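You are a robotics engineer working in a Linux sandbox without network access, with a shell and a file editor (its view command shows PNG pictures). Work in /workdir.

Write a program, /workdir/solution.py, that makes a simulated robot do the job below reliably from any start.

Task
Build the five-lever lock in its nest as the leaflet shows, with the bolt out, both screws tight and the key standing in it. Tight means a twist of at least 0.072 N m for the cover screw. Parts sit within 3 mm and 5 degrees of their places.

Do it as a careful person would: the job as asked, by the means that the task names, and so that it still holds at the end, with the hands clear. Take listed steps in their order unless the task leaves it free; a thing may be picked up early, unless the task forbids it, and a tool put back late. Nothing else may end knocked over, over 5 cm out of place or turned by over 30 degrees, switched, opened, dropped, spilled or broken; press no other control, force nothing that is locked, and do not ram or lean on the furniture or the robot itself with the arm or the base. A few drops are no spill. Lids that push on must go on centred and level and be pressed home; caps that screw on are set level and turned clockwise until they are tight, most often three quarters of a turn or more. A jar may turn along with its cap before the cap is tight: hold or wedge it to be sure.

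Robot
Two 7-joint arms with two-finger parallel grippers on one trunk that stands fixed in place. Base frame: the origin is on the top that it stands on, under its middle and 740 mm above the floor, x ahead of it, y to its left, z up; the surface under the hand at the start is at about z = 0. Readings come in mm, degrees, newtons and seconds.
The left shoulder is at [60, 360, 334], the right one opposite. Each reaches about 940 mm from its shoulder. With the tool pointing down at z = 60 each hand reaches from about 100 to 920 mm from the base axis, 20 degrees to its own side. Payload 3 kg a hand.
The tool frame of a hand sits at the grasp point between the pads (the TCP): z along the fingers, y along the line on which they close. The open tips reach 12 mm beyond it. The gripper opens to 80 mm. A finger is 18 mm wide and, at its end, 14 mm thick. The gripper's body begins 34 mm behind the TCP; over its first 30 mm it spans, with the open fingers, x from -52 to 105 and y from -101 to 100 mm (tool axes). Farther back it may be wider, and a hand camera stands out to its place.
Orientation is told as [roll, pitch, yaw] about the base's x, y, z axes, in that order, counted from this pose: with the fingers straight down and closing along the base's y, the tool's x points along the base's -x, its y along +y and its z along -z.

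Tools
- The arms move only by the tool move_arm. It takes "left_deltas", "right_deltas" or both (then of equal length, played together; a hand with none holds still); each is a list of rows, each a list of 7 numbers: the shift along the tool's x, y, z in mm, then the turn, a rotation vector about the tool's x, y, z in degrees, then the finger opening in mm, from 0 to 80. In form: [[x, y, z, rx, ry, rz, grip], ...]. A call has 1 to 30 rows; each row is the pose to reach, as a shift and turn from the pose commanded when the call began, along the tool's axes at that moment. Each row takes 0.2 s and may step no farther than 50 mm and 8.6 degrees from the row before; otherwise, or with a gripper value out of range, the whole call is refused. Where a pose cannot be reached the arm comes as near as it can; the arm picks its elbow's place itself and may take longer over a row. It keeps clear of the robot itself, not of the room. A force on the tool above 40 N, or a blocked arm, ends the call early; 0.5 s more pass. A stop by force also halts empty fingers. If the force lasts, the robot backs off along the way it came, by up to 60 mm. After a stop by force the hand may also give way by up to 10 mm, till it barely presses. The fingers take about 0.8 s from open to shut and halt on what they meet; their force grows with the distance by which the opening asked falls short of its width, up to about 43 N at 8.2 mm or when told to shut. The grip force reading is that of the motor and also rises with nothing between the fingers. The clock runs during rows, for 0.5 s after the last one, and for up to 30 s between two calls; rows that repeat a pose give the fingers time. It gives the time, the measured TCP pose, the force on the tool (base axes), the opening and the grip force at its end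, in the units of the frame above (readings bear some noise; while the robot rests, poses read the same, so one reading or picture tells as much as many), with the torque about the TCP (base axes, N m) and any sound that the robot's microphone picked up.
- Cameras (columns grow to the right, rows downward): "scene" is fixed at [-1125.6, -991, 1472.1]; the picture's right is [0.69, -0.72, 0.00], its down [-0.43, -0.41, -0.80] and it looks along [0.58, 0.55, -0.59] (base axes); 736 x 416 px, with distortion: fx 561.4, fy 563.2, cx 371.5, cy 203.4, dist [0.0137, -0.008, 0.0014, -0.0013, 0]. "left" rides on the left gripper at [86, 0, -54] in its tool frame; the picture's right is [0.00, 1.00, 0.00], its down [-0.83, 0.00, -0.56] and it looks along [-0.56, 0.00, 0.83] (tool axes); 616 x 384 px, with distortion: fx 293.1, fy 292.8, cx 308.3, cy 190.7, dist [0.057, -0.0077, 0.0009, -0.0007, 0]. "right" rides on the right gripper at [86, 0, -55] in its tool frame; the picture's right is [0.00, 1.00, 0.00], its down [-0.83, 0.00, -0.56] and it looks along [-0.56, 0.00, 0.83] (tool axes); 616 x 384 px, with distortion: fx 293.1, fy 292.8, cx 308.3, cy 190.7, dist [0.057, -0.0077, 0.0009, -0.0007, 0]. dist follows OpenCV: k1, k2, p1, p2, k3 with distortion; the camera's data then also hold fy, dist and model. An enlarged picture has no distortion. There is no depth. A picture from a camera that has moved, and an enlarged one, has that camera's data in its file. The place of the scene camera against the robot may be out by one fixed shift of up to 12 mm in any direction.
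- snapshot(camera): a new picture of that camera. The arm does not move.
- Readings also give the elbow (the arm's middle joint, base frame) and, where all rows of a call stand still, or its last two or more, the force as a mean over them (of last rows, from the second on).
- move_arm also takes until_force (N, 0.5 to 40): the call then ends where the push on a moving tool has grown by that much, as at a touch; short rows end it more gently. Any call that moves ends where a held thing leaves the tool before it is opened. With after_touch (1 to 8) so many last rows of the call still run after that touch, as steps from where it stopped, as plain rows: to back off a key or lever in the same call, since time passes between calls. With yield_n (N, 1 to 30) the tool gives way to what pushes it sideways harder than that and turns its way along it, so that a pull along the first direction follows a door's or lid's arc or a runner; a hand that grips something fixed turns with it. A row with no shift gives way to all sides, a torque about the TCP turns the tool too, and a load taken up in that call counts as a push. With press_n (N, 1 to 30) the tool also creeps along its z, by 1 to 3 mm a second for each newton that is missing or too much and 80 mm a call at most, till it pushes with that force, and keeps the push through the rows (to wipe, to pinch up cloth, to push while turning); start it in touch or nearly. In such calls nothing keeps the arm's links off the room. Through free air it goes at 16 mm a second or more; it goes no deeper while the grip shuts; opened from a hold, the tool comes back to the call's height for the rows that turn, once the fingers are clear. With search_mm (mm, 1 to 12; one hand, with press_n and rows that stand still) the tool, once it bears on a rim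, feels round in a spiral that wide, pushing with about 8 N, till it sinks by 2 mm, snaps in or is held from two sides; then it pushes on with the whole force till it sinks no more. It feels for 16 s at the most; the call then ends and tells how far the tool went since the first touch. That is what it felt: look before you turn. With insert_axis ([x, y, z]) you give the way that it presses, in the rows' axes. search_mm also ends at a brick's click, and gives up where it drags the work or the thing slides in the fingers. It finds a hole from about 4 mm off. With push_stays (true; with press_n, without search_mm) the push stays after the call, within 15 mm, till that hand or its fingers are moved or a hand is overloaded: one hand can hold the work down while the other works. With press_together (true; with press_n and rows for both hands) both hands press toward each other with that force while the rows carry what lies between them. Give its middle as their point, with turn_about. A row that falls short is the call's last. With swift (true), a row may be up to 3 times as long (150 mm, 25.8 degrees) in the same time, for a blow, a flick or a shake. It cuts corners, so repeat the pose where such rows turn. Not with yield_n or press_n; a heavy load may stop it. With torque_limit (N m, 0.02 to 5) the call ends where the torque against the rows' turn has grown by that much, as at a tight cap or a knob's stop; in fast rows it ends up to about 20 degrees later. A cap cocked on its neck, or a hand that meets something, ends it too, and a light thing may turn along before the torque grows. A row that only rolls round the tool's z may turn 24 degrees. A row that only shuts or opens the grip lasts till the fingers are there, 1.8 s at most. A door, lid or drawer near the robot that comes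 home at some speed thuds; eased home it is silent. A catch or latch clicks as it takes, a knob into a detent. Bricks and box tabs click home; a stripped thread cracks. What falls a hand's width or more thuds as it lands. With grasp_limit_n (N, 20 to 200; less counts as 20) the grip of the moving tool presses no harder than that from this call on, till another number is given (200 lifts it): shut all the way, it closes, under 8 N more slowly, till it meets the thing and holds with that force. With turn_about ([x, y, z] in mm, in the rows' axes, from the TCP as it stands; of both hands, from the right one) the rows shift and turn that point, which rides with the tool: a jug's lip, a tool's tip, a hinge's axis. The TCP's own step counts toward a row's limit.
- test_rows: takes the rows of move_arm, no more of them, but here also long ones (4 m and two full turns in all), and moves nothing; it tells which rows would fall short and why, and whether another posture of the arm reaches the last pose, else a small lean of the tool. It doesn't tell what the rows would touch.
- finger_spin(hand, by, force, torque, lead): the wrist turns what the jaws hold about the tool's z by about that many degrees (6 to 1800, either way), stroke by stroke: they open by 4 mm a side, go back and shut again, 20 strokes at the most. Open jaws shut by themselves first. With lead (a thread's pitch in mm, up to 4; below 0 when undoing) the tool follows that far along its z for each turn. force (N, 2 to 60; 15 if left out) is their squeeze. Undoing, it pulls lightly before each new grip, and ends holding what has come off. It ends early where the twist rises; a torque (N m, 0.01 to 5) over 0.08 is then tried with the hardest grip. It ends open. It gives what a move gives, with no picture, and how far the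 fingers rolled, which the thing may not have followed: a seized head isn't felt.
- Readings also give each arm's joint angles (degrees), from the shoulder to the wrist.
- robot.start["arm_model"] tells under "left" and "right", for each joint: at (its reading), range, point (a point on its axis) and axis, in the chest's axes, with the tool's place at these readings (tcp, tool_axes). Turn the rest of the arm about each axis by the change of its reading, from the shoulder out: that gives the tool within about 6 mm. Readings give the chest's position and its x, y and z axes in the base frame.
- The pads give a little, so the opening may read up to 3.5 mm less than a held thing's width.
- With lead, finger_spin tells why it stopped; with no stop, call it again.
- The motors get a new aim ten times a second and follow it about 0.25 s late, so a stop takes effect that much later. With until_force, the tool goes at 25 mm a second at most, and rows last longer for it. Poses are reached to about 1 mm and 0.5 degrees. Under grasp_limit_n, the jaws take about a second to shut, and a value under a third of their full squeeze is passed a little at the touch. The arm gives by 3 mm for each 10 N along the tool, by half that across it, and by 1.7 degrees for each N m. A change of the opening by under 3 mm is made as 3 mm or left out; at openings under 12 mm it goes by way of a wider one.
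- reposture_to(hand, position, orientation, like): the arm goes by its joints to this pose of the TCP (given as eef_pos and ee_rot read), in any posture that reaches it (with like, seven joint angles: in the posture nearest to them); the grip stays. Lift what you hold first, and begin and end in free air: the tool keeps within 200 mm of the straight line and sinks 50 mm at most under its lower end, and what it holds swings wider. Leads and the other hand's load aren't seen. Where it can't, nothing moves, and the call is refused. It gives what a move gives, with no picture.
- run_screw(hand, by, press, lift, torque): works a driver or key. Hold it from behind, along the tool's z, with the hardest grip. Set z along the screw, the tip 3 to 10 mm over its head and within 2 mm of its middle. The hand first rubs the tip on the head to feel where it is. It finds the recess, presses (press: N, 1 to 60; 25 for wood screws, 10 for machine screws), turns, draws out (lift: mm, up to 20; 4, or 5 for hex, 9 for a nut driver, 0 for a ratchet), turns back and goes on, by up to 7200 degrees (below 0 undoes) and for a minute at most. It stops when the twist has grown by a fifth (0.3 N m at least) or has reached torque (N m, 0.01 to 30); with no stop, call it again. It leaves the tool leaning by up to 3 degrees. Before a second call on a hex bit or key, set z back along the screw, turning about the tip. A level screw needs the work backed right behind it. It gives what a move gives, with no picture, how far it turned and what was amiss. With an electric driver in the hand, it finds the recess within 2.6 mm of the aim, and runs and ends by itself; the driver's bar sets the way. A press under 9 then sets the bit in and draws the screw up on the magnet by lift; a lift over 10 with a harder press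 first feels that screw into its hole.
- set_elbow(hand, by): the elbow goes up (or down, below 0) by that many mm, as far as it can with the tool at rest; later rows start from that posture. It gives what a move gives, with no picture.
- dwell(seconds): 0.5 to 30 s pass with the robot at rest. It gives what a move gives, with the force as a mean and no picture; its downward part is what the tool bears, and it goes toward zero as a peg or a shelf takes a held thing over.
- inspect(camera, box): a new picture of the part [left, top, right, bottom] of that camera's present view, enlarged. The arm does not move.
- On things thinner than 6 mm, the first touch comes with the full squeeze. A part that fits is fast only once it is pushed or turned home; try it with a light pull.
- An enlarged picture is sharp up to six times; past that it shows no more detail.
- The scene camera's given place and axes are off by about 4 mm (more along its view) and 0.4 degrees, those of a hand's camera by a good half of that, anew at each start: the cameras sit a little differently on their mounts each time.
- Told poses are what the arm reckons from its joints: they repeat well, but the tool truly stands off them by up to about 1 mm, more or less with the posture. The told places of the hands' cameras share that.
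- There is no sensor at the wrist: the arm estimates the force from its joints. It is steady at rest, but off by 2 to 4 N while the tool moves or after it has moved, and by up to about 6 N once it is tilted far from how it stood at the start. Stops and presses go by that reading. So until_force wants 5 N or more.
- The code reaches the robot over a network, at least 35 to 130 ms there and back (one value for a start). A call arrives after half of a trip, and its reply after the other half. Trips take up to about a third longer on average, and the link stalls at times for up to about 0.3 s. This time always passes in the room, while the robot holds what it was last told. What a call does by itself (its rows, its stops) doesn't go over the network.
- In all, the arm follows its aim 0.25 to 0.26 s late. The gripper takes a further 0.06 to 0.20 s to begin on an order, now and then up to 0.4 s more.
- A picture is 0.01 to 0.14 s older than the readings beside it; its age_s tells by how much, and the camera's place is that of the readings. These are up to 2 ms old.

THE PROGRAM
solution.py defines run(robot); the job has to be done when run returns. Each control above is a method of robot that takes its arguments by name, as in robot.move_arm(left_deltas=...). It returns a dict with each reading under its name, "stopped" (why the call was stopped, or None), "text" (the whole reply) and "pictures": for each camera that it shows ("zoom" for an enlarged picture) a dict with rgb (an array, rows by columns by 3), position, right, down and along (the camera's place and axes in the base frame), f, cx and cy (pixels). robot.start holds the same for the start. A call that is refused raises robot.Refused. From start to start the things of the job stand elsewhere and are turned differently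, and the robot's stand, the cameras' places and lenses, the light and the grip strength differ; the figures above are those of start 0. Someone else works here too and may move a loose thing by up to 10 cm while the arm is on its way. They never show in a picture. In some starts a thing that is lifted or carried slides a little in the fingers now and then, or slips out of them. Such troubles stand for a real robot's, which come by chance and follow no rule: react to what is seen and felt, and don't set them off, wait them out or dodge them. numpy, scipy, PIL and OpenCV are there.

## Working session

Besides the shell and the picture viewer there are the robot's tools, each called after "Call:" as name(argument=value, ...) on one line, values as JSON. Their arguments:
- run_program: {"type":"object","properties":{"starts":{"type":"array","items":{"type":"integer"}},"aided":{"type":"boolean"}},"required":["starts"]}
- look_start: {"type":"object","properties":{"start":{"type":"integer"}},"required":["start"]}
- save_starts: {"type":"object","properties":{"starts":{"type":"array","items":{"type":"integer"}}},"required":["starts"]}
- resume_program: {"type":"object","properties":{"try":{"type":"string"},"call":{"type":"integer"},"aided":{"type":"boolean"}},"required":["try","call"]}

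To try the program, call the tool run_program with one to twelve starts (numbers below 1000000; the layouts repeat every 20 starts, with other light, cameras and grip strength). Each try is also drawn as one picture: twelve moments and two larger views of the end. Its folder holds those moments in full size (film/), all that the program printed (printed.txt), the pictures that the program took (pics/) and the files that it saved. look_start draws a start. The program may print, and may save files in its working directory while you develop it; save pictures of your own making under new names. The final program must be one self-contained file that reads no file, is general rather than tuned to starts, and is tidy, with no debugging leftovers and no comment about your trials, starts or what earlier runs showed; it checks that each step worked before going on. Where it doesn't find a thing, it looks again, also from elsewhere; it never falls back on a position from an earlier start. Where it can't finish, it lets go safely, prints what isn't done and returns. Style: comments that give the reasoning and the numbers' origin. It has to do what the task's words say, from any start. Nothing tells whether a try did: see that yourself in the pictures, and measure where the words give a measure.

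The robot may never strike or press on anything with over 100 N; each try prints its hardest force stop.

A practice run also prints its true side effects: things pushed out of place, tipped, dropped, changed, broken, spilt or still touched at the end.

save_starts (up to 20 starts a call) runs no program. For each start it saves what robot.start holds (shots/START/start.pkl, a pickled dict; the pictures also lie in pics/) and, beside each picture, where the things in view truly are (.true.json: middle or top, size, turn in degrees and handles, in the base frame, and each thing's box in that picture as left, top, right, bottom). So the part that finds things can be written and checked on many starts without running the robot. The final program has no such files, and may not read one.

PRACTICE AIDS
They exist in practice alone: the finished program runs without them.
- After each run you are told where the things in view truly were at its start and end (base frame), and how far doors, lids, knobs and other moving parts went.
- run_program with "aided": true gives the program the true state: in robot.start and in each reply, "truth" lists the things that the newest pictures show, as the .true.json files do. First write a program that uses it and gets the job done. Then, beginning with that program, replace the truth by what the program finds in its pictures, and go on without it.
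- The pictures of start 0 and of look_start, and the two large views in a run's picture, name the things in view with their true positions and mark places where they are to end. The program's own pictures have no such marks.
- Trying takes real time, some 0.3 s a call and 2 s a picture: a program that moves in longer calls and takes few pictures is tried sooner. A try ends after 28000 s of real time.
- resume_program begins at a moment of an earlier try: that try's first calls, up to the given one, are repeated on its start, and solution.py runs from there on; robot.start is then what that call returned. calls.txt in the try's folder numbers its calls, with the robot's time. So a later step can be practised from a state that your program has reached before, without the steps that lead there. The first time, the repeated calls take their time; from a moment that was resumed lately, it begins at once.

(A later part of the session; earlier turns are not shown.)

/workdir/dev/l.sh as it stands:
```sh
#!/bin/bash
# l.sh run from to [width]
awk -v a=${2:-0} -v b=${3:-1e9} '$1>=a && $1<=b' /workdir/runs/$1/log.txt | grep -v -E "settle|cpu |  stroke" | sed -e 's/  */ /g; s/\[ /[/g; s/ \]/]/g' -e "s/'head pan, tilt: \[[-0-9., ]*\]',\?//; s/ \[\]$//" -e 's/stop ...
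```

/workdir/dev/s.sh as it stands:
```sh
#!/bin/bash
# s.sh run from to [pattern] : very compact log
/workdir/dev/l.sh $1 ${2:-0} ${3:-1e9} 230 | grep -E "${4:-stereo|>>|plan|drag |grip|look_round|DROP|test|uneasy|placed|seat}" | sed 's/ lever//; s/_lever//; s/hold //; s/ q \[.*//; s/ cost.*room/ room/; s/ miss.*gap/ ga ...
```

```bash
cd /workdir; cat src/40_room.py
```

```text
# ----------------------------------------------------------------------------------------------
# The things on the bench, how the parts are held, and how much room there is
# ----------------------------------------------------------------------------------------------

class Thing:
    """cell is the grid (mm) on which it is searched for; rests are the ways it can lie, the usual one first."""

    def __init__(self, name, shape, cell=3.0, rests=(np.eye(4),), pose=None):
        self.name, self.shape, self.cell, self.rests, self.pose = name, shape, cell, rests, pose

    def middle(self):
        return apply(self.pose, self.shape.ball[0])

    def matches(self, view, T):
        return True

    def likeness(self, view, T):
        return view.agreement(self.shape, T)

    def fit(self, views, T, spread, screens):
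        return refine(views, self.shape, T, spread, screens=screens, about=frame(apply(T, self.shape.ball[0])))


@dataclasses.dataclass(eq=False)
class Hold:
    """The pads close along the axis on the point; they reach so far below it, and the part's faces so far above it."""
    point: tuple
    axis: np.ndarray
    width: float
    below: float
    above: float
    skew: float = 0  # the jaws stand askew by this angle, which will do to take a part into the open
    steepest: float = 90  # the most that the tool may lean


class Part(Thing):
    """A thing to build in.  place is given in the case's frame; it is lined up entry mm above that."""
    pitches = (20, 10, 30, 0, 40, -10, 46, -20, -30)  # best first: the camera sees more from higher up
    squeeze = 200  # N, the hardest grip
    sink = -0.6  # how far the fingertips may reach below its underside
    let_go = 0.0  # how far above its place it is released
    slack = 6  # how much the jaws open for that
    doubt = 4  # how far it may be seen to have slid along the camera's line of sight
    rolls = ()  # where it is round, it can roll between the pads about these axes of its own
    wobble = 0.25  # the sine of a tilt that level jaws still square up
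    tip = 22  # from how steep a tilt it still falls flat when it is let go on the bench
    loose = (1.8, 1.6, 3, 4)  # how far off its place it may seem: sideways, in height, tilted and turned

    def __init__(self, name, shape, cell, rests, holds, place, entry):
        super().__init__(name, shape, cell, rests)
        self.holds, self.place, self.entry = holds, place, entry
        self.flats = rests[:1]  # the ways in which it is put down on the bench
        self.sure = False  # whether its pose is good enough to plan a grasp

    def goals(self, case):
        return [(case @ self.place, 0)]

    def nearest_goal(self, goal, T):
        """Of the goals that are as good as this one, the one nearest to the pose T."""
        return goal

    def resting(self, case):
        """Where it comes to lie once it is let go in its place."""
        return case @ self.place

    def tidied(self, T):
        """Of the poses that look alike, the one that the holds are meant for."""
        return T

    def is_home(self, case, T):
        """Within the task's 3 mm and 5 degrees; a part that hangs on a rim is 2.4 mm or more too high."""
        off = to_six(inv(self.resting(case)) @ T)
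        return (np.abs([np.hypot(*off[:2]), off[2], np.hypot(*off[3:5]), off[5]]) < self.loose).all()

    def set_downs(self, flat):
        """Poses on the bench from which it falls into this one, each with its tilt.

        Near the bench the tool can swing through only 80 degrees, too few to right a part that has toppled.
        """
        if self.pose[2, :3] @ flat[2, :3] > 0.7:
            return [(flat, 0)]
        about = frame(self.shape.ball[0])
        tilted = [(flat @ about @ turn(*(a * hold.axis)) @ inv(about), abs(a))
                  for hold in self.holds for a in np.multiply((-0.5, 0.5, -1, 1), self.tip)]
        return [(flat, 0)] + [(raised(T, -apply(T, self.shape.points)[:, 2].min()), a) for T, a in tilted]


class Lever(Part):
    sink = 1.8  # its edges are only 2 mm high
    wobble = 0
    slack = 4  # the case's wall stands right behind one finger
    tip = 74
    loose = (2.0, 2.8, 3.5, 5)  # one that hangs on a pin is 5.7 mm or more too high
    # Colour of each dot against the brass round it: logarithms of the ratios in red, green and blue.
    DOTS = {'red': (-0.14, -1.01, -0.39), 'green': (-1.28, -0.25, -0.14), 'white': (-0.02, 0.16, 0.82),
            'blue': (-1.27, -0.65, 0.76), 'black': (-1.26, -1.08, -0.37)}

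    def __init__(self, colour, level):
        belly = CUTS[colour][0]
        holds = [Hold((-47, 0, 1), Y, 24, 2.8, 1), Hold((-32, -belly / 2, 1), Y, 24 + belly, 2.8, 1), Hold((-23, 0, 1), X, 62, 2.8, 1)]
        # The pack starts on the bolt's 2.9 mm tail and grows by 2.3 mm a lever; the pivot ends at z = 30.
        z = FLOOR + 3 + 2.3 * level
        super().__init__(colour + ' lever', LEVERS[colour], 1.3, [np.eye(4), shift(z=2) @ turn(rx=180)], holds,
                         shift(*PIVOT, z) @ turn(rz=1.5), 32 - z)  # turned a little, to make room at the wall
        self.colour = colour
        self.let_go = max(2.5, 18.5 - z)  # on both pins by then, and the fingers' shanks still clear the rim

    def resting(self, case):
        return case @ frame(self.place[:3, 3])

    def matches(self, view, T):
        """Whether its dot has the right colour; with the dot out of sight, whether it lies where this lever was."""
        if lean(T) > 90:
            return True
        dot = apply(T, [(x, y, 2) for r in (1.5, 3, 4.5) for x, y in arc(*DOT, r, n=12)])
        brass = apply(T, [(x, y, 2) for x in np.linspace(-52, -26, 12) for y in (-9, 9)])
        dot, brass = (P[view.inside(view.project(P)) & ~view.screened(P)] for P in (dot, brass))
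        if min(len(dot), len(brass)) < 12:
            return self.pose is not None and apart(self.pose, T)[0] < 8
        dot, brass = (np.median(view.colours(view.project(P)[None])[0], 0) + 5 for P in (dot, brass))
        off = np.log(dot / brass) - np.array(list(self.DOTS.values()))
        off -= 0.6 * off.mean(1, keepdims=True)  # brass shines, so its brightness tells less than its hue
        return list(self.DOTS)[np.linalg.norm(off, axis=1).argmin()] == self.colour


class Curtain(Part):
    rolls = (Z,)

    def tidied(self, T):
        return T @ shift(z=18.5) @ turn(ry=180) if lean(T) > 100 else T  # both ends are alike


class Cover(Part):
    let_go = 2.6  # just above the rim
    loose = (1.5, 1.4, 1.5, 3)  # one that hangs on the rim tilts by 1.3 to 1.8 degrees


class Screw(Part):
    """It is taken by the head with the tool leaning one way, and stands upright once the tool leans the other."""
    pitches = (50, 45, 40, -30, -25, 15, 0, 28, -15)
    squeeze = 20
    let_go = 0.1
    doubt = 0  # it is too small for that
    tip = 50

    def __init__(self, name, boss):
        holds = [Hold((0, 0, 1.5), turn(rz=a)[:3, 1], 9.2, 4, 1.5) for a in (0, 90, 45, 135)]
        holds += [Hold((0, 0, 1.5), Y, 9.2, 4, 1.5, skew) for skew in (-22, 22)]
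        # End to end, along a wall.  A leaning pad bears with its corner only, so then it has to be centred.
        holds += [Hold((0, y, -3.7), turn(ry=13)[:3, 2], 16.9, 4, 1.5, 0, 90 if abs(y) < 3 else 10) for y in (0, -2, 2, -5.5, 5.5)]
        # Lying, it rests on its head's rim and its tip.  Its place here is only the start of the
        # thread: the tip 4 mm into the hole.
        super().__init__(name, SCREW, 0.7, [shift(z=4.5) @ turn(ry=77), shift(z=4.2) @ turn(ry=180)], holds,
                         shift(*boss, RIM + 8), 6.5)
        self.hole = shift(*boss, RIM)

    def likeness(self, view, T):
        return view.agreement(SCREW, T) + 2 * hue_match(view, SCREW, T)[0]

    def fit(self, views, T, spread, screens):
        """By its edges, or by its hue and then only the nearest edges, whichever fits better."""
        fits = [super().fit(views, T, spread, screens)]
        if len(views) == 1:
            about = frame(apply(T, SCREW.ball[0]))
            turned = [about @ turn(rz=a + b) @ inv(about) @ T for a in (0, -5, 5, -10, 10) for b in (0, 180)]
            T = max((hue_match(views[0], SCREW, U, 3) for U in turned), key=lambda match: match[0])[1]
        fits.append(refine(views, SCREW, T, np.minimum(spread, (0.15, 0.15, 0.3, 3, 3, 1)), (0.5, 0.4, 0.3), screens,
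                           frame(apply(T, SCREW.ball[0]))))
        for fit in fits:
            hue = np.mean([hue_match(view, SCREW, fit.pose)[0] for view in views])
            fit.edge, fit.hue = fit.quality, hue  #DEV
            fit.quality, fit.merit = max(fit.quality, (fit.quality + hue) / 2), (fit.merit + 4 * hue) / 3
        return best(fits)

    def goals(self, case):
        return [(case @ self.place @ turn(rz=a), 0) for a in range(0, 360, 30)]

    def nearest_goal(self, goal, T):
        return goal @ turn(rz=heading(inv(goal) @ T))

    def resting(self, case):
        return raised(case @ self.hole, 5)  # on the first turn of the thread

    def tidied(self, T):
        x, y = -T[2, :2] if 15 < lean(T) < 165 else T[0, :2]
        return T @ turn(rz=math.degrees(math.atan2(y, x)))

    def is_home(self, case, T):
        x, y, z = (inv(case @ self.hole) @ T)[:3, 3]
        return np.hypot(x, y) < 1.8 and -1.5 < z < 8 and lean(T) < 10


class Key(Part):
    """It is taken by the bow's rim, so that the camera sees its face and not just its edge."""
    pitches = (0, 10, 20, -10, 30, 40, -20, 46, -30)
    rolls = (X,)
    loose = (2.0, 3.0, 4, 5)  # one that stands on the curtain or the levers is 5 mm or more too high

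    def __init__(self):
        super().__init__('key', KEY, 1.2, [np.eye(4), shift(z=3) @ turn(ry=90), shift(z=3) @ turn(ry=-90)],
                         [Hold((0, 0, 63.1), turn(rx=a)[:3, 1], 26, 6, 6) for a in (0, 28, -28)], shift(*KEYHOLE, FLOOR), 36)
        self.flats = self.rests[1:]

    def is_home(self, case, T):
        """The bit doesn't show once it is in, but it goes in only the right way round."""
        return super().is_home(case, T) or super().is_home(case, T @ turn(rz=180))


def lock_parts():
    """The loose parts in the leaflet's order, steps 2 to 11."""
    bolt = Part('bolt', BOLT, 2.0, [np.eye(4), shift(z=13) @ turn(rx=90), shift(z=13) @ turn(rx=-90)],
                # By the heavy head; the tips stay 6.5 mm up, clear of the tail and of the nest's brackets.
                # Where the head lies too near the robot, the stump will do.
                [Hold((-39.35, 0, 12), X, 35.3, 5.5, 6), Hold((-53.5, 0, 12), Y, 26, 5.5, 6), Hold((-29, 0, 12), Y, 26, 5.5, 6),
                 Hold((4.2, 0, 10), X, 4, 5.5, 5), Hold((4.2, 0, 10), Y, 4, 5.5, 5)],
                shift(-14.9, 12, FLOOR), 23.5)  # thrown out: the pivot stands in the slot's inner end
    levers = [Lever(colour, level) for level, colour in enumerate(LEVERS)]
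    toppled = [shift(z=7.5) @ turn(ry=90) @ turn(rz=a) for a in (-15, 195, 90, -90)]
    holds = [Hold((0, 0, 12.5), X, 15, 6, 6), Hold((0, -1.95, 12.5), Y, 18.9, 6, 6)]
    holds += [Hold((1.3 * side, -2.1, 12.5), turn(rz=15 * side)[:3, 1], 19.7, 6, 6) for side in (-1, 1)]  # level once it has toppled
    holds += [Hold((0, -2, 9.25), Z, 18.5, 6, 6)]
    curtain = Curtain('curtain', CURTAIN, 1.0, [np.eye(4), *toppled], holds, shift(*KEYHOLE, FLOOR), 5)
    cover = Cover('cover', COVER, 2.5, [np.eye(4)],  # by the escutcheon
                  [Hold((1, -23, 9), X, 16.8, 5.4, 5.3), Hold((1, -23, 9), Y, 24.9, 5.4, 5.3)], shift(z=BOSS_TOP), 6)
    screws = [Screw('screw %d' % (i + 1), boss) for i, boss in enumerate(BOSSES)]
    return bolt, levers, curtain, cover, screws, Key()


def skin(*ranges, step):
    """Points on the faces of a box."""
    P = np.stack(np.meshgrid(*(np.linspace(a, b, 1 + math.ceil((b - a) / step)) for a, b in ranges)), -1).reshape(-1, 3)
    return P[((P == P.min(0)) | (P == P.max(0))).any(1)]


def padded(points, room):
    return np.c_[points, np.full(len(points), room)]


PAD = skin((-9, 9), (0, 14.5), (-5.7, 12), step=2.3)  # a fingertip, with y counted from its gripping face


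@functools.lru_cache(maxsize=None)
def hand_skin(opening):
    """Points on the hand in the tool's frame, each with the room that it should keep."""
    shank = skin((-9.5, 9.5), (8, 15), (-36, -5.7), step=4)
    shank[:, 1] += (-5.7 - shank[:, 2]) / 30 * (14 + 11 * (shank[:, 1] - 8) / 7)
    finger = np.r_[padded(PAD, 0), padded(shank, 1.5)] + (0, opening / 2, 0, 0)
    camera = skin((24, 109), (-25, 25), (-90, -49), step=8)
    camera[:, 2] = np.minimum(camera[:, 2], np.interp(camera[:, 0], (95, 109), (-49, -68)))
    body = np.r_[skin((-24, 24), (-102, 102), (-100, -34), step=8), skin((-52.5, -30), (-16, 16), (-80, -45), step=8), camera]
    wrist = [(x, y, z) for z in range(-260, -100, 15) for x, y in arc(0, 0, 50 if z > -150 else 62)]
    return np.r_[finger, finger * (1, -1, 1, 1), padded(body, 2), padded(wrist, 8)]


def moved(T, points):
    """Apply a pose to padded points."""
    return np.c_[apply(T, points[:, :3]), points[:, 3]]


def grasp(part, hold, sign, pitch, shut=False):
    """The tool's pose for this hold, leaning by pitch about the line on which the jaws close.

    Once they are shut, the part has turned square to them.
    """
    y = part.pose[:3, :3] @ hold.axis * sign
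    x = np.cross(y, Z) / np.linalg.norm(np.cross(y, Z))
    y = y if shut or abs(y[2]) > part.wobble else np.cross(Z, x)
    axes = np.c_[x, y, np.cross(x, y)]
    point = apply(part.pose, hold.point)
    below = min(hold.below, ((point - apply(part.pose, part.shape.points)) @ axes[:, 2]).max() + part.sink)
    tool = tool_pose((0, 0, 0), pitch=pitch)
    face = apply(tool, PAD[PAD[:, 1] == 0])
    lowest = face[:, 2].min()
    middle = face[face[:, 2] < lowest + below + hold.above, 0].mean()  # of the pads' share that bears
    return frame(point, turn(rz=0 if shut else hold.skew)[:3, :3] @ axes) @ shift(-middle, 0, -below - lowest) @ tool


class Room:
    def __init__(self, things, corner=None):
        self.things, self.corner = things, corner  # the corner's x and y point into the two walls

    def screens(self, *without):
        return [(thing.shape, thing.pose) for thing in self.things if thing.pose is not None and thing not in without]

    def first_hit(self, top, bottom, *without):
        """Where the line from a point down to another on the bench first meets something."""
        line = np.linspace(top, bottom, 2 + int(abs(top[2]) / 0.3))
        inside = [shape.distance(apply(inv(T), line)) <= 0 for shape, T in self.screens(*without)
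                  if np.linalg.norm(apply(T, shape.ball[0]) - top) < shape.ball[1] + math.dist(top, bottom)]
        return line[np.any([*inside, line[:, 2] == bottom[2]], 0).argmax()]

    def gap_under(self, part, pose):
        """How far the part would float at this pose over what lies under its middle."""
        x, y, z = apply(pose, part.shape.ball[0])
        return apply(pose, part.shape.points)[:, 2].min() - self.first_hit((x, y, max(z + 3, 1)), (x, y, 0), part)[2]

    def to_walls(self, points):
        return math.inf if self.corner is None else -(apply(inv(self.corner), points[:, :3])[:, :2] + points[:, 3:]).max()

    def clearance(self, points, *without):
        """The least room (mm, up to 30) between padded points and the walls, the bench or anything on it."""
        least = min(30.0, (points[:, 2] - points[:, 3]).min(), self.to_walls(points))
        for shape, T in self.screens(*without):
            middle, radius = shape.ball
            near = points[np.linalg.norm(points[:, :3] - apply(T, middle), axis=1) - points[:, 3] < radius + least]
            if len(near):
                least = min(least, (shape.distance(apply(inv(T), near[:, :3])) - near[:, 3]).min())
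        return least
```

```bash
cd /workdir; dev/s.sh 066_start210 0 2000 key 260 | tail -30; grep -n "KEY\b" src/20_shapes.py | head; grep -n -A22 "^def key" src/20_shapes.py | head -60
```

```text
 10.1 survey key block [262.54 -347.25 -0.03 -0.07 0.05 89.7] merit 1.12 q 0.65
 10.1 002_key q 0.29 [260.2 -322.68 2.9 -0.5 0.96 89.72] 
 10.1 003_key q 0.91 [265.73 -374.29 2.95 0.87 -1.67 -90.13] 
 654.0 ===== put in key t 654.0
 654.0 plan key left (0, 0, 63.1) pitch -20 yaw -81 -> -81 lean 34 room 22.1 17.7 
 681.1 088_key q 0.94 [264.81 -373.99 4.05 1.47 -1.43 -90.11] 
 682.4 089_key_stereo q 0.89 [264.65 -373.92 4.27 0.74 -1.47 -89.91] flat
 697.9 092_key_held q 0.91 [285.54 -4.39 50.12 2.34 -1.86 -91.4] change [1.45 0.07 0.06 0.12 0.84 2.9]
 711.5 093_key q 0.93 [283.19 -3.91 11.72 1.21 -0.94 -85.42] 
 711.5 placed key off [-0.23 0.29 -0.01 1.43 0.07 4.7]
 711.5 >> done: put in the key
337:SCREW, HEAD, KEY, DRIVER = screw_shape(), screw_shape(shank=False), key_shape(), driver_shape()
19:def keyhole(cx, cy, r, half, length):
20-    """A circle with a slot toward -y; the outline starts and ends at the slot's far end."""
21-    a = math.degrees(math.asin(half / r))
22-    return [(cx + half, cy - length)] + arc(cx, cy, r, a - 90, 270 - a, 14) + [(cx - half, cy - length)]
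23-
24-
25-class Solid:
26-    """An outline with holes, drawn out from z0 to z1 of its own frame."""
27-
28-    def __init__(self, outline, holes, z0, z1, pose):
29-        self.back = inv(pose)
30-        self.corners = apply(pose, [(x, y, z) for x, y in outline for z in (z0, z1)])
31-        self.plain = False  # whether its top is bare, so that small things show on it
32-        self.lo = np.r_[np.min(outline, 0) - 1, z0]
33-        self.hi = np.r_[np.max(outline, 0) + 1, z1]
34-        self.cells = min(10, 1200 / (self.hi - self.lo)[:2].max())  # map cells per mm
35-        mask = np.zeros(self.cell(self.hi)[::-1] + 2, np.uint8)
36-        for points, value in [(outline, 1)] + [(hole, 0) for hole in holes]:
37-            cv2.fillPoly(mask, [self.cell(np.array(points))], value)
38-        inside, outside = (cv2.distanceTransform(m, cv2.DIST_L2, 3) for m in (mask, 1 - mask))
39-        self.depth = (inside - mask - outside) / self.cells  # mm inside the outline
40-
41-    def cell(self, P):
--
295:def key_shape():
296-    """Origin at the tip, z up the shaft, the bit toward -y as in the keyhole."""
297-    s = Shape(0.7)
298-    s.lathe([(1.9, 0), (2.9, 1.5), (2.9, 52.3)], [0, 1])
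299-    s.pose = turn(ry=-90)  # from here on, x runs up the shaft
300-    cuts = [(3.9 + 2.32 * (i + end), -depth) for i, depth in enumerate((9.7, 7.3, 8.9, 10.5, 8.1)) for end in (0, 1)]
301-    s.prism([(3.9, -2), *cuts, (15.5, -2)], -1.3, 1.3)
302-    s.prism(arc(63.1, 0, 13), -2, 2, [arc(65.1, 0, 6.5)])
303-    return s
304-
305-
306-def driver_shape():
307-    """Origin at the tip, z toward the handle's end."""
308-    s = Shape(1.5)
309-    s.lathe([(0.8, 0), (2.85, 4.2), (3.0, 15.8), (3.05, 100)], [2])
310-    s.lathe([(6, 100), (10.6, 103), (12.3, 106), (13.1, 110), (12.1, 121), (12.4, 126.3), (14.2, 136), (15.9, 148),
311-             (16.2, 189), (15.9, 196), (15.0, 199), (12.8, 202), (7, 205)], [5, 8])
312-    return s
313-
314-
315-@functools.lru_cache(maxsize=None)
316-def jaws_shape(gap):
317-    """Both fingers in the tool's frame: the pads' sharp edges, and the whole as a screen."""
```

```bash
cd /workdir; cat src/50_hand.py
```

```text
# ----------------------------------------------------------------------------------------------
# One hand: moving, gripping and looking
# ----------------------------------------------------------------------------------------------

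class Trouble(Exception):
    """A step did not work."""


class Arm:
    """The chain of joints, from the robot's own model; it foretells how the controller will move them."""

    def __init__(self, start, side, tool):
        model, chest = start['arm_model'][side], frame(start['chest position'], np.transpose(start['chest axes']))
        self.at, self.limits, self.tool = np.array(model['at']), np.array(model['range']), tool
        self.points, self.axes = apply(chest, model['point']), np.array(model['axis']) @ chest[:3, :3].T

    def place(self, joints):
        """The tool's pose, and a point on each joint's axis and its direction."""
        T, points, axes = np.eye(4), [], []
        turns = Rotation.from_rotvec(self.axes * (joints - self.at)[:, None], degrees=True).as_matrix()
        for point, axis, R in zip(self.points, self.axes, turns):
            points.append(apply(T, point))
            axes.append(T[:3, :3] @ axis)
            T = T @ frame(point - R @ point, R)
        return T @ self.tool, np.array(points), np.array(axes)

    def toward(self, joints, target, third=None):
        """A step of the joints toward the target: the smallest one, or one that also sets joint 3."""
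        T, points, axes = self.place(joints)
        J = np.r_[np.cross(axes, T[:3, 3] - points).T / 1000, axes.T]
        miss = np.r_[(target - T)[:3, 3] / 1000, Rotation.from_matrix(target[:3, :3] @ T[:3, :3].T).as_rotvec()]
        if third is not None:
            J, miss = np.r_[J, np.eye(7)[2:3]], np.r_[miss, math.radians(third - joints[2])]
        return joints + np.degrees(J.T @ np.linalg.solve(J @ J.T + 1e-5 * np.eye(len(J)), miss))

    def follow(self, joints, poses):
        """The joints along a way.  The controller always takes the smallest step, so the elbow drifts."""
        track = [joints]
        for A, B in zip(poses, poses[1:]):
            for T in steps(A, B, 30, 6):
                track.append(self.toward(track[-1], T))
        return track

    def swivelled(self, joints, third):
        """The posture with the tool where it is and joint 3 at this angle."""
        target = self.place(joints)[0]
        if abs(joints[2]) > 90:  # the shoulder has flipped over: joints 1 and 3 turned by half give the same elbow
            joints = joints * (1, -1, 1, 1, 1, 1, 1) + math.copysign(180, joints[2]) * np.array([1, 0, -1, 0, 0, 0, 0])
        for angle in [*np.linspace(joints[2], third, 12), third, third]:
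            joints = self.toward(joints, target, angle)
        return joints


class Hand:
    def __init__(self, robot, side):
        self.robot, self.side = robot, side
        self.sign = 1 if side == 'left' else -1
        self.read(robot.start)
        self.arm = Arm(robot.start, side, self.pose)
        self.shoulder = self.arm.points[1]
        self.aim = self.pose  # the commanded pose, which rows count from
        self.opening = 80.0
        self.halted = False  # whether its last move fell short
        self.part = self.held = None  # what it holds, and that part's pose in the tool's frame
        self.took = self.grip_width = None  # the tool's pose and the jaws' opening when it took that
        picture = robot.start['pictures'][side]
        self.mount = self.told_mount = inv(self.pose) @ told_camera(picture)
        self.focal, self.centre = picture['f'], np.array([picture['cx'], picture['cy']])
        self.picture_size = np.array(picture['rgb'].shape[1::-1])

    def call(self, control, **arguments):
        try:
            return getattr(self.robot, control)(**arguments)
        except self.robot.Refused as refusal:
            raise Trouble('%s was refused: %s' % (control, refusal)) from refusal

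    def read(self, reply):
        self.reply = reply
        _clock[0] = reply['time_s']; note_truth(reply)  #DEV
        self.pose = tool_pose(reply[self.side + '_eef_pos'], *reply[self.side + '_ee_rot'])
        self.gap = reply[self.side + '_finger_gap']
        self.joints = np.array(reply[self.side + '_joint angles'])

    def robot_time(self): return _clock[0]  #DEV

    # -- where it can go

    def polar(self, T):
        """Bearing and distance from the shoulder, height, the wrist's roll (about joint 7), pitch and roll."""
        dx, dy = T[:2, 3] - self.shoulder[:2]
        bearing = math.degrees(math.atan2(dy, dx))
        yaw, pitch, roll = Rotation.from_matrix((T @ DOWN)[:3, :3]).as_euler('ZYX', degrees=True)
        return np.array([bearing, math.hypot(dx, dy), T[2, 3], (self.sign * (yaw - bearing) + 225) % 360 - 225, pitch, roll])

    def from_polar(self, v):
        bearing, distance, z, twist, pitch, roll = v
        x, y = self.shoulder[:2] + distance * turn(rz=bearing)[:2, 0]
        return tool_pose((x, y, z), roll, pitch, bearing + self.sign * twist)

    def wrist(self, T):
        """The wrist's middle: 207 mm behind the TCP, and 88 mm aside toward the shoulder."""
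        behind = apply(T, (0, 0, -207))
        aside = (self.shoulder - behind) * (1, 1, 0)
        aside -= T[:3, 2] * (aside @ T[:3, 2])
        return behind + 88 * aside / np.linalg.norm(aside)

    def strain(self, T):
        """0 where the arm is at ease, and growing toward its limits.

        The elbow's range keeps the wrist 205 to 719 mm from the shoulder; joint 7 ends at -209 and 119 degrees.
        """
        span, twist = np.linalg.norm(self.wrist(T) - self.shoulder), self.polar(T)[3]
        if not (200 < span < 715 and -212 < twist < 122):
            return math.inf
        return max(0, 260 - span, span - 655) / 15 + max(0, abs(twist + 45) - 125) / 12

    def body(self, T, opening, loaded=True):
        """Padded points on the hand, its wrist and its load, with the tool at T."""
        points = [moved(T, hand_skin(round(opening))), padded([self.wrist(T)], 58)]
        if self.part and loaded:
            points.append(padded(apply(T @ self.held, self.part.shape.points[::3]), 0))
        return np.concatenate(points)

    def links(self, joints):
        """Padded points along the forearm; the elbow's housing stands out by 110 mm."""
        _, _, bend, elbow, wrist, _, _ = self.arm.place(joints)[1]
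        return np.c_[[bend, *np.linspace(elbow, wrist, 6)], [110, *np.linspace(110, 60, 6)]]

    def arc_way(self, A, B, height, pace, sag=0):
        """Poses from above A to above B, at least so high, round the shoulder and within the wrist's range.

        Halfway they are drawn in toward the shoulder by sag.
        """
        a, b = self.polar(A), self.polar(B)
        a[2], b[2] = max(a[2], height), max(b[2], height)
        length = math.hypot(math.radians(b[0] - a[0]) * max(a[1], b[1]), *(b - a)[1:3], 3 * sag)
        angle = math.hypot(b[0] - a[0] + self.sign * (b[3] - a[3]), *(b - a)[4:])
        n = max(1, math.ceil(length / pace), math.ceil(angle / (pace / 5)))
        return [self.from_polar(a + (b - a) * t - np.eye(6)[1] * sag * math.sin(math.pi * t)) for t in np.linspace(0, 1, n + 1)]

    def can_follow(self, poses):
        """Ask the controller whether the arm gets through these poses."""
        poses = [poses[round(i)] for i in np.linspace(0, len(poses) - 1, min(30, len(poses)))]
        try:
            text = self.call('test_rows', **self.rows(poses, [self.opening] * len(poses)))['text']
        except Trouble:
            log('   refused')  #DEV
            return False
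        if 'every row is in reach' not in text: log('   test', self.side, text[:230].replace('\n', ' '))  #DEV
        return 'every row is in reach' in text

    # -- moving

    def rows(self, poses, openings):
        rows, spin = [], np.zeros(3)
        for T, opening in zip(poses, openings):
            v = to_six(inv(self.aim) @ T)
            long_way = v[3:] * (1 - 360 / max(np.linalg.norm(v[3:]), 1))  # a turn may go on past 180 degrees
            spin = min(v[3:], long_way, key=lambda r: np.linalg.norm(r - spin))
            rows.append([float(a) for a in (*v[:3], *spin, opening)])
        return {self.side + '_deltas': rows}

    def play(self, poses, openings=None, **options):
        """Run rows through these poses, 20 a call so that no call turns the tool by 180 degrees.

        Returns whether the last pose was reached.
        """
        openings = np.clip(np.broadcast_to(self.opening if openings is None else openings, len(poses)), 0, 80)
        for i in range(0, len(poses), 20):
            self.read(self.call('move_arm', **self.rows(poses[i:i + 20], openings[i:i + 20]), **options))
            self.aim, self.opening = poses[i:i + 20][-1], openings[i:i + 20][-1]
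            off, angle = apart(self.aim, self.pose)
            if self.reply['stopped'] or off > 3 or angle > 1.5: show(self, '   !')  #DEV
            if self.reply['stopped'] or off > 2.5 or angle > 1:
                self.aim = self.pose
            if self.part and self.gap < self.grip_width - 2.5:
                self.part.pose, self.part.sure = self.pose @ self.held, False
                lost, self.part = self.part, None
                raise Trouble('the %s slipped out of the fingers' % lost.name)
            self.halted = bool(self.reply['stopped']) or off > 8 or angle > 3
            if self.halted:
                return False
        return True

    def move(self, target, pace=40.0, **options):
        return self.play(steps(self.aim, target, pace), **options)

    def go(self, target, pace=40.0):
        if not self.move(target, pace):
            raise Trouble('the %s arm was stopped' % self.side)

    def rise(self, dz, pace=15.0):
        self.go(raised(self.aim, dz), pace)

    def grip(self, opening, **options):
        self.play([self.aim] * 3, opening, **options)

    def settle(self, T, within):
        """Go to T and work off what the joints' friction leaves sideways (about 0.5 mm a move)."""
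        self.go(T, 10)
        for _ in range(4):
            miss = T[:3, 3] - self.pose[:3, 3]
            if np.hypot(*miss[:2]) <= within:
                break
            log('      settle', miss)  #DEV
            self.go(shift(*(0.7 * miss)) @ self.aim)

    def lower(self, z, pace=2.0, enough=math.inf):
        """Go straight down till the TCP is at z or something is touched; return how far it fell short.

        The force reading wavers, so after a touch more than enough mm short it goes on while it gains ground.
        """
        while True:
            before = self.pose[2, 3]
            end = raised(self.aim, z - before)
            near = raised(end, np.clip(before - z, 0, 3))  # a fingertip meets the bench hard unless it creeps
            self.play(steps(self.aim, near, pace) + steps(near, end, 1), until_force=6)
            if self.pose[2, 3] - z < enough or self.pose[2, 3] > before - 0.7:
                break
        return self.pose[2, 3] - z

    def feel_in(self):
        """Press down lightly and feel round till what is held sinks in."""
        down = [float(v) for v in -self.aim[2, :3]]
        self.play([self.aim] * 3, press_n=8, search_mm=3, insert_axis=down)
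        show(self, '   felt')  #DEV
        self.aim = self.pose

    def reposture(self, joints, T):
        """Go by the joints to the pose T in this posture.  Near the other arm that is refused, and nothing moves."""
        yaw, pitch, roll = Rotation.from_matrix((T @ DOWN)[:3, :3]).as_euler('ZYX', degrees=True).tolist()
        with contextlib.suppress(Trouble):
            self.read(self.call('reposture_to', hand=self.side, position=T[:3, 3].tolist(),
                                orientation=[roll, pitch, yaw], like=joints.tolist()))
            self.aim = T
        if self.reply['stopped'] or apart(self.aim, self.pose)[0] > 2.5:
            self.aim = self.pose

    # -- looking

    def sees(self, T, points, opening):
        """The share of these points that the camera would see with the tool at T."""
        P = apply(inv(T), points)
        Q = apply(inv(self.mount), P)
        inside = (np.abs(self.focal * Q[:, :2] / Q[:, 2:]) < self.picture_size / 2 - 15).all(1)
        return (inside & ~jaws_shape(round(opening)).hides(P, self.mount[:3, 3], -0.9)).mean()

    def picture(self, lo, hi):
        """An enlarged picture that holds this window of the camera's view."""
        lo, hi = np.clip(lo, 0, self.picture_size), np.clip(hi, 0, self.picture_size)
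        size = self.picture_size * np.clip(((hi - lo) / self.picture_size).max(), 1 / 6, 1)
        lo = np.clip((lo + hi - size) / 2, 0, self.picture_size - size)
        reply = self.call('inspect', camera=self.side, box=[int(v) for v in (*lo, *(lo + size))])
        picture = reply['pictures']['zoom']
        note_truth(reply)  #DEV
        tool = told_camera(picture) @ inv(self.told_mount)
        return View(picture, tool @ self.mount, self, tool)

    def look(self, points, margin=5.0):
        """An enlarged picture that holds these points with so many mm round them."""
        Q = apply(inv(self.pose @ self.mount), points)
        depth = np.maximum(Q[:, 2:], 20)
        pixels, pad = self.centre + self.focal * Q[:, :2] / depth, self.focal * margin / depth
        return self.picture((pixels - pad).min(0), (pixels + pad).max(0))

    def panorama(self):
        """The whole view at twice the sharpness, put together from its quarters."""
        size = self.picture_size
        whole = {'rgb': np.zeros((*2 * size[::-1], 3), np.uint8), 'f': 2 * self.focal, 'cx': size[0], 'cy': size[1]}
        for corner in itertools.product((0, 0.48), repeat=2):
            tile = self.picture(size * corner, size * np.add(corner, 0.52))
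            k = whole['f'] / tile.focal
            cv2.warpAffine(tile.rgb, np.c_[k * np.eye(2), size - k * tile.centre], tuple(2 * size), whole['rgb'],
                           cv2.INTER_LINEAR, cv2.BORDER_TRANSPARENT)
        return View(whole, tile.eye, self, tile.tool)

    def calibrate(self):
        """Find where the camera truly sits (some 5 mm and 0.3 degrees off at most) from its view of the open pads."""
        views = [self.look([apply(self.pose, (2, side * 46, 3))], 23) for side in (-1, 1)]
        pads = copy.copy(jaws_shape(self.gap))
        pads.solids = []
        for view in views:
            view.eye, view.screens = self.told_mount, []

        def fitted(views, T):
            return refine(views, pads, T, (3, 3, 3, 0.25, 0.25, 0.25), (2.5, 1.5, 1.0, 0.6, 0.4, 0.3, 0.2),
                          about=frame(self.told_mount[:3, 3]))

        # One pad first: with the distance wrong, a fit to both would cling to one of them.
        guesses = [shift(*(depth * self.told_mount[:3, 2])) for depth in (0, -4, 4)]
        fit = best(fitted(views, fitted([view], T).pose)
                   for view in views for _, T in scan(view, pads, guesses, 9, 0.3, 2, plane=self.told_mount))
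        log('calibrate', self.side, to_six(fit.pose), 'q %.2f' % fit.quality)  #DEV
        if fit.quality > 0.8:
            self.mount = inv(fit.pose) @ self.told_mount
        return fit.quality > 0.8
```

```bash
cd /workdir; dev/l.sh 066_start210 650 720 230 | tail -32; ls runs/066_start210/09[0-4]* runs/066_start210/08[89]*; for r in runs/06[46]_start*; do echo $r $(grep -E "plan key|key_held|placed key" $r/log.txt | sed -E 's/ +/ /g' | tail -3 | cut -c1-170 | sed -E 's/plan key (left|right) hold.*pitch/\1 pitch/; s/cost.*//; s/slid q.*//' ); done
```

```text
 654.0 085_case q 0.88 [302.84 -4.01 0.36 0.03 0.06 -90.11] change [-0.13 -0. 0.09 0.11 -0.08 0.06]
 654.0 086_head q 0.88 [271.91 43.18 33.3 0.34 -0.09 -90.11] off [-0.16 -0.04 0.48 0.29 0.1 0.]
 654.0 likeness 0.98
 654.0 >> done: tighten the screw 2
 654.0 ===== put in key t 654.0
 654.0 plan key left hold (0, 0, 63.1) pitch -20 yaw -81 -> -81 lean 34 cost 5.8 room 22.1 17.7 
 657.6 limber right 0.6 [72. 14. -9. 146. 6. 20. -136.] [32. 16. 26. 145. -20. 21. -118.] 
 681.1 limber left 0.3 [46. 56. 28. 76. 12. 46. -32.] [66. 53. 1. 74. 41. 52. -45.] 
 681.1 088_key q 0.94 [264.81 -373.99 4.05 1.47 -1.43 -90.11] 
 682.4 089_key_stereo q 0.89 [264.65 -373.92 4.27 0.74 -1.47 -89.91] flat
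 688.8 grip short 0.5 off [-0.15 -0.43 -0.29] left [266.6 -372. 75.3] miss [-0.24 -0.04 0.26] F [-2.6, 1.6, 1.2] gap 24.9 20.6 q [67 54 3 78 42 46 -46]
 697.9 091_case q 0.94 [301.89 -3.16 0.71 0.04 0.12 -90.12] change [-0.85 -0.96 0.35 -0.03 0.05 -0.01]
 697.9 092_key_held q 0.91 [285.54 -4.39 50.12 2.34 -1.86 -91.4] change [1.45 0.07 0.06 0.12 0.84 2.9]
 708.3 seat off [0.28 0.55 -0.29]
 711.5 093_key q 0.93 [283.19 -3.91 11.72 1.21 -0.94 -85.42] 
 711.5 placed key off [-0.23 0.29 -0.01 1.43 0.07 4.7]
 711.5 >> done: put in the key
 711.5 ===== check bolt t 711.5
 717.3 094_case q 0.93 [302.17 -3.16 0.6 -0.05 0.06 -90.15] change [-0.01 0.28 -0.11 -0.02 -0.1 -0.03]
 717.3 095_bolt q 0.89 [314.54 11.53 11.59 -0.04 0.05 -90.22] 
 717.3 >> done: check the bolt
runs/066_start210/088_key.jpg
runs/066_start210/088_key.pkl
runs/066_start210/089_key_stereo.jpg
runs/066_start210/089_key_stereo.pkl
runs/066_start210/090_case_first.jpg
runs/066_start210/090_case_first.pkl
runs/066_start210/091_case.jpg
runs/066_start210/091_case.pkl
runs/066_start210/092_key_held.jpg
runs/066_start210/092_key_held.pkl
runs/066_start210/093_key.jpg
runs/066_start210/093_key.pkl
runs/066_start210/094_case.jpg
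runs/066_start210/094_case.pkl
runs/064_start200 876.1 left pitch 0 yaw -90 -> -90 lean 28 919.1 119_key_held q 0.93 [233.68 94.16 49.45 1.94 -1.62 -90.59] change [ 0.72 0.1 2.3 -0.9 0.82 2.3 ] 930.8 placed key off [ 0.02 0.1 -0.29 1.43 0.28 0.65]
runs/064_start202 675.6 left pitch -30 yaw -90 -> -90 lean 30 720.2 094_key_held q 0.90 [286.58 47.1 50.23 0.86 -0.51 -91.12] change [ 0.4 0.06 -0.02 0.92 0.31 1.06] 731.1 placed key off [ 0.25 -0.04 -0.17 -0.05 0.17 0.66]
runs/064_start203 651.0 right pitch 46 yaw 90 -> 90 lean 46 676.5 094_key_held q 0.91 [284.62 94.81 50.66 -0.31 -0.4 -89.52] change [-0.83 0.17 0.01 -0.08 0.27 -0.49] 687.9 placed key off [ 0.23 0.02 -0.44 0.11 -0.18 -0.34]
runs/064_start204 781.8 120_key_held q 0.92 [282.18 47.31 51.72 -1.36 0.11 -89.18] change [-0.89 0.09 -0. -1.1 -0.97 -0.54] 809.0 123_key_held q 0.90 [272.82 46.06 55.32 -8. 9.93 -90.19] change [ -2.46 -0.08 1.43 -4.22 0.91 -10.18] 822.7 placed key off [ 1.67 0.13 -0.07 0.02 -0.52 -1.04]
runs/064_start205 626.9 left pitch -30 yaw -90 -> -90 lean 30 670.1 094_key_held q 0.90 [284.91 -3.19 50.24 1.51 -1.33 -90.61] change [ 0.4 0.01 0.01 0.49 -0.11 1.95] 683.9 placed key off [-0.35 0.05 -0.29 1.07 0.38 0.67]
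runs/064_start207 798.4 right pitch 40 yaw 90 -> 90 lean 40 822.9 128_key_held q 0.93 [287.41 146.43 50.37 1.21 -0.78 -89.92] change [-0.01 -0.06 0.02 1.17 -0.17 -0.33] 833.4 placed key off [-0.53 -0.01 1.05 -0.17 0.14 0.16]
runs/066_start208 713.5 right pitch 46 yaw 90 -> 90 lean 46 738.1 102_key_held q 0.98 [285.28 96.54 49.31 2.43 -2.12 -89.98] change [ 0.42 0.04 0.58 3. -0.01 -0.47] 752.6 placed key off [-0.37 0.01 -0.36 0.37 0.1 0.27]
runs/066_start209 747.6 right pitch 40 yaw 90 -> 90 lean 40 771.3 106_key_held q 0.80 [284.94 143.64 49.56 -0.57 -0.81 -89.5 ] change [-0.71 0.15 0.02 -0.13 0.75 -0.64] 781.7 placed key off [-0.19 -0.1 1.05 -0.2 0.06 -0.52]
runs/066_start210 654.0 left pitch -20 yaw -81 -> -81 lean 34 697.9 092_key_held q 0.91 [285.54 -4.39 50.12 2.34 -1.86 -91.4 ] change [1.45 0.07 0.06 0.12 0.84 2.9 ] 711.5 placed key off [-0.23 0.29 -0.01 1.43 0.07 4.7 ]
runs/066_start211 666.4 left pitch -30 yaw -90 -> -90 lean 30 712.4 098_key_held q 0.91 [287.68 44.5 49.71 2.4 -2.32 -91.06] change [ 0.49 0.12 -0.64 0.53 0.1 2.72] 722.8 placed key off [-0.74 -0.19 -0.09 0.01 -0.05 0.95]
runs/066_start212 921.4 right pitch 40 yaw 84 -> 90 lean 50 959.7 118_key_held q 0.81 [284.49 99.89 48.96 0.18 2. -91.03] change [ 1.1 -0.17 -0.02 1.2 -1.24 0.87] 970.8 placed key off [-2.63 0.06 -0.56 -0.1 0.64 -0.29]
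runs/066_start214 896.5 left pitch -30 yaw -90 -> -90 lean 30 928.5 115_key_held q 0.90 [286.35 47.33 50.75 1.93 -1.93 -90.76] change [ 0.36 -0.03 -0.62 0.57 0.09 2.43] 939.9 placed key off [ 0.01 0.21 -0.16 -0.06 0.19 0.82]
runs/066_start215 862.0 right pitch 46 yaw 90 -> 90 lean 46 885.6 118_key_held q 0.87 [284.66 98.68 50.86 -0.43 0.09 -89.64] change [ 0.02 0.04 -0.01 -0.24 0.08 -0.17] 895.6 placed key off [ 0.18 -0.08 -0.39 0.23 -0.41 -0.16]
runs/066_start218 658.4 left pitch 0 yaw -90 -> -90 lean 28 700.9 091_key_held q 0.91 [283.29 47.73 50.61 0.11 -1.26 -89.18] change [ 0.29 0.12 0.05 -0.94 -0.73 0.19] 711.7 placed key off [-0.03 0.58 0.62 1.52 -0.95 -1. ]
```

```bash
cd /workdir; for r in runs/06[46]_start*; do echo $r $(awk '/put in bolt/{f=1} /put in red/{f=0} f' $r/log.txt | grep -E "plan bolt|bolt_held|placed bolt|seat" | sed -E 's/ +/ /g' | tail -5 | cut -c1-170 | sed -E 's/^ [0-9.]+ //; s/plan bolt (left|right) hold/\1/; s/cost.*//; s/slid q.*//; s/[0-9]+_bolt_held q [0-9.]+ \[[^]]*\]//' ) END $(grep -E "_bolt q" $r/log.txt | tail -1 | sed -E 's/.*\[//')  $(grep -E "_case q" $r/log.txt | tail -1 | sed -E 's/change.*//; s/.*\[//' | cut -d' ' -f1-2); done
```

```text
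runs/064_start200 right (-39.35, 0, 12) pitch 40 yaw 20 -> 180 lean 40 change [ 0.32 -0.24 0.05 0.31 -0.58 -0.03] seat off [ 0.59 -0.2 0.6 ] placed bolt off [ 1.14 -0.93 -0.95 0.37 0.25 0.09] END 263.69 111.45 11.21 -0.02 0.02 -90.53] 251.67
runs/064_start202 right (-39.35, 0, 12) pitch 10 yaw 55 -> 0 lean 10 change [ 0.16 0.3 0.07 -0.05 -0.28 -0.01] seat off [ 0. 0.61 -0.09] placed bolt off [-0.66 0.11 -0.11 0.37 0.1 0.03] END 314.52 62.42 11.13 -0.06 -0.02 -90.04] 302.32
runs/064_start203 right (-39.35, 0, 12) pitch 20 yaw -38 -> 0 lean 20 change [-0.01 0.29 0.01 0.2 -0.36 -0.09] seat off [-0.28 -0.15 0.06] placed bolt off [ 0.29 -0.35 0.18 -0.06 0.23 0.14] END 316.81 111.61 11.11 -0. 0.03 -90.31] 304.46
runs/064_start204 change [ 0.6 -0.3 0. 0.57 -0.05 0.14] seat caught [-0.01 0.43 20.23] seat off [ 1.89 -1.07 -1.17] placed bolt off [-1.71 1.11 -2.29 0.43 0.54 -0.15] >> the bolt does not look seated END 315.07 64.46 11.57 -0.1 -0.02 -90.44] 302.99
runs/064_start205 left (-39.35, 0, 12) pitch 20 yaw -35 -> 0 lean 20 change [-0.42 0.14 1.66 0.36 -0.49 0.19] seat caught [-0.69 -0.38 20.06] seat off [ 0.91 0.32 -1.14] placed bolt off [-0.21 -0.01 -0.34 -0.2 0.19 0.23] END 314.45 11.97 12.1 0.04 0.05 -90.37] 302.07
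runs/064_start207 left (-39.35, 0, 12) pitch -10 yaw -173 -> -180 lean 10 left (-39.35, 0, 12) pitch 20 yaw 4 -> 0 lean 20 change [-0.23 0.38 0.02 -0. -0.63 0.15] seat off [0.65 0.05 0.05] placed bolt off [ 0.22 0.12 -0.42 0.19 0.24 -0.07] END 314.92 162.84 11.29 -0.04 0.09 -90.22] 302.41 148.28
runs/066_start208 right (-39.35, 0, 12) pitch 20 yaw -7 -> 0 lean 20 change [ 0.08 0.35 0.03 0.05 -0.33 0.24] seat off [-0.15 -0.09 0.24] placed bolt off [-0.2 -0.06 -0.06 0.06 0.27 0. ] END 315.41 112.38 11.31 -0.03 0.01 -90.03] 303.06
runs/066_start209 right (-39.35, 0, 12) pitch 40 yaw 92 -> 180 lean 40 change [-1.03 -0.2 0.58 0.3 -0.5 -0.04] seat off [-0.2 -0.22 0.1 ] placed bolt off [ 1.6 -0.13 -0.12 0.58 0.22 -0.23] END 315.78 163.37 11.22 0.02 0.01 -90.15] 303.31 147.28
runs/066_start210 left (4.2, 0, 10) pitch -30 yaw -163 -> 0 lean 30 left (4.2, 0, 10) pitch -30 yaw -163 -> -90 lean 30 change [ 0.34 -0.74 -0.04 -1.69 -0.04 -0.06] seat off [ 0.59 -0.12 -0.26] placed bolt off [-0.35 0.21 0.03 0.65 0.06 -0.46] END 314.54 11.53 11.59 -0.04 0.05 -90.22] 302.17
runs/066_start211 right (-39.35, 0, 12) pitch 30 yaw 83 -> 180 lean 30 change [-0.93 -0.26 0.05 0.76 -0.07 0.24] seat off [0.31 0.24 0.78] placed bolt off [ 1.72 0.61 -0.72 0.72 0.02 0.1 ] >> the bolt does not look seated END 315.6 60.59 11.3 -0.01 0.07 -90.15] 302.92
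runs/066_start212 right (-39.35, 0, 12) pitch 20 yaw 68 -> -180 lean 20 change [ 0.41 -0.27 0.02 0.34 -0.1 0.01] seat off [ 0.23 -0.83 -0.19] placed bolt off [-0.74 0.26 -0.66 0.51 -0.02 -0.26] END 315.24 112.49 11.7 0.01 0.01 -90.22] 302.73
runs/066_start214 right (4.2, 0, 10) pitch 46 yaw 29 -> -180 lean 46 right (4.2, 0, 10) pitch 46 yaw 29 -> 60 lean 46 change [-0.11 0.63 2.88 -0.09 -2.25 -0.2 ] seat off [ 0.22 0.07 -0.36] placed bolt off [ 0.15 -0.47 -1.02 0.28 0.08 0.2 ] END 314.6 62.84 11.7 0. -0.06 -89.67] 302.59
runs/066_start215 right (-39.35, 0, 12) pitch 20 yaw 105 -> 0 lean 20 left (4.2, 0, 10) pitch 20 yaw 129 -> 0 lean 20 change [ 0.74 -0.66 3.89 -0.28 -0.61 -0.36] seat off [ 0.18 -0.14 -0.56] placed bolt off [-0.24 -0.18 -0.63 0.07 -0.11 0.07] END 315. 112.69 11.38 -0.1 -0.01 -90.09] 303.07
runs/066_start218 right (-39.35, 0, 12) pitch 20 yaw 93 -> 0 lean 20 change [ 0.77 -0.05 0.87 0.26 0.68 0.19] seat off [ 0.5 0.34 -0.74] placed bolt off [-0.74 -0.14 -0.31 -0.1 0.22 0.21] END 314.38 63.41 11.64 -0.04 -0.06 -90.23] 302.26
```

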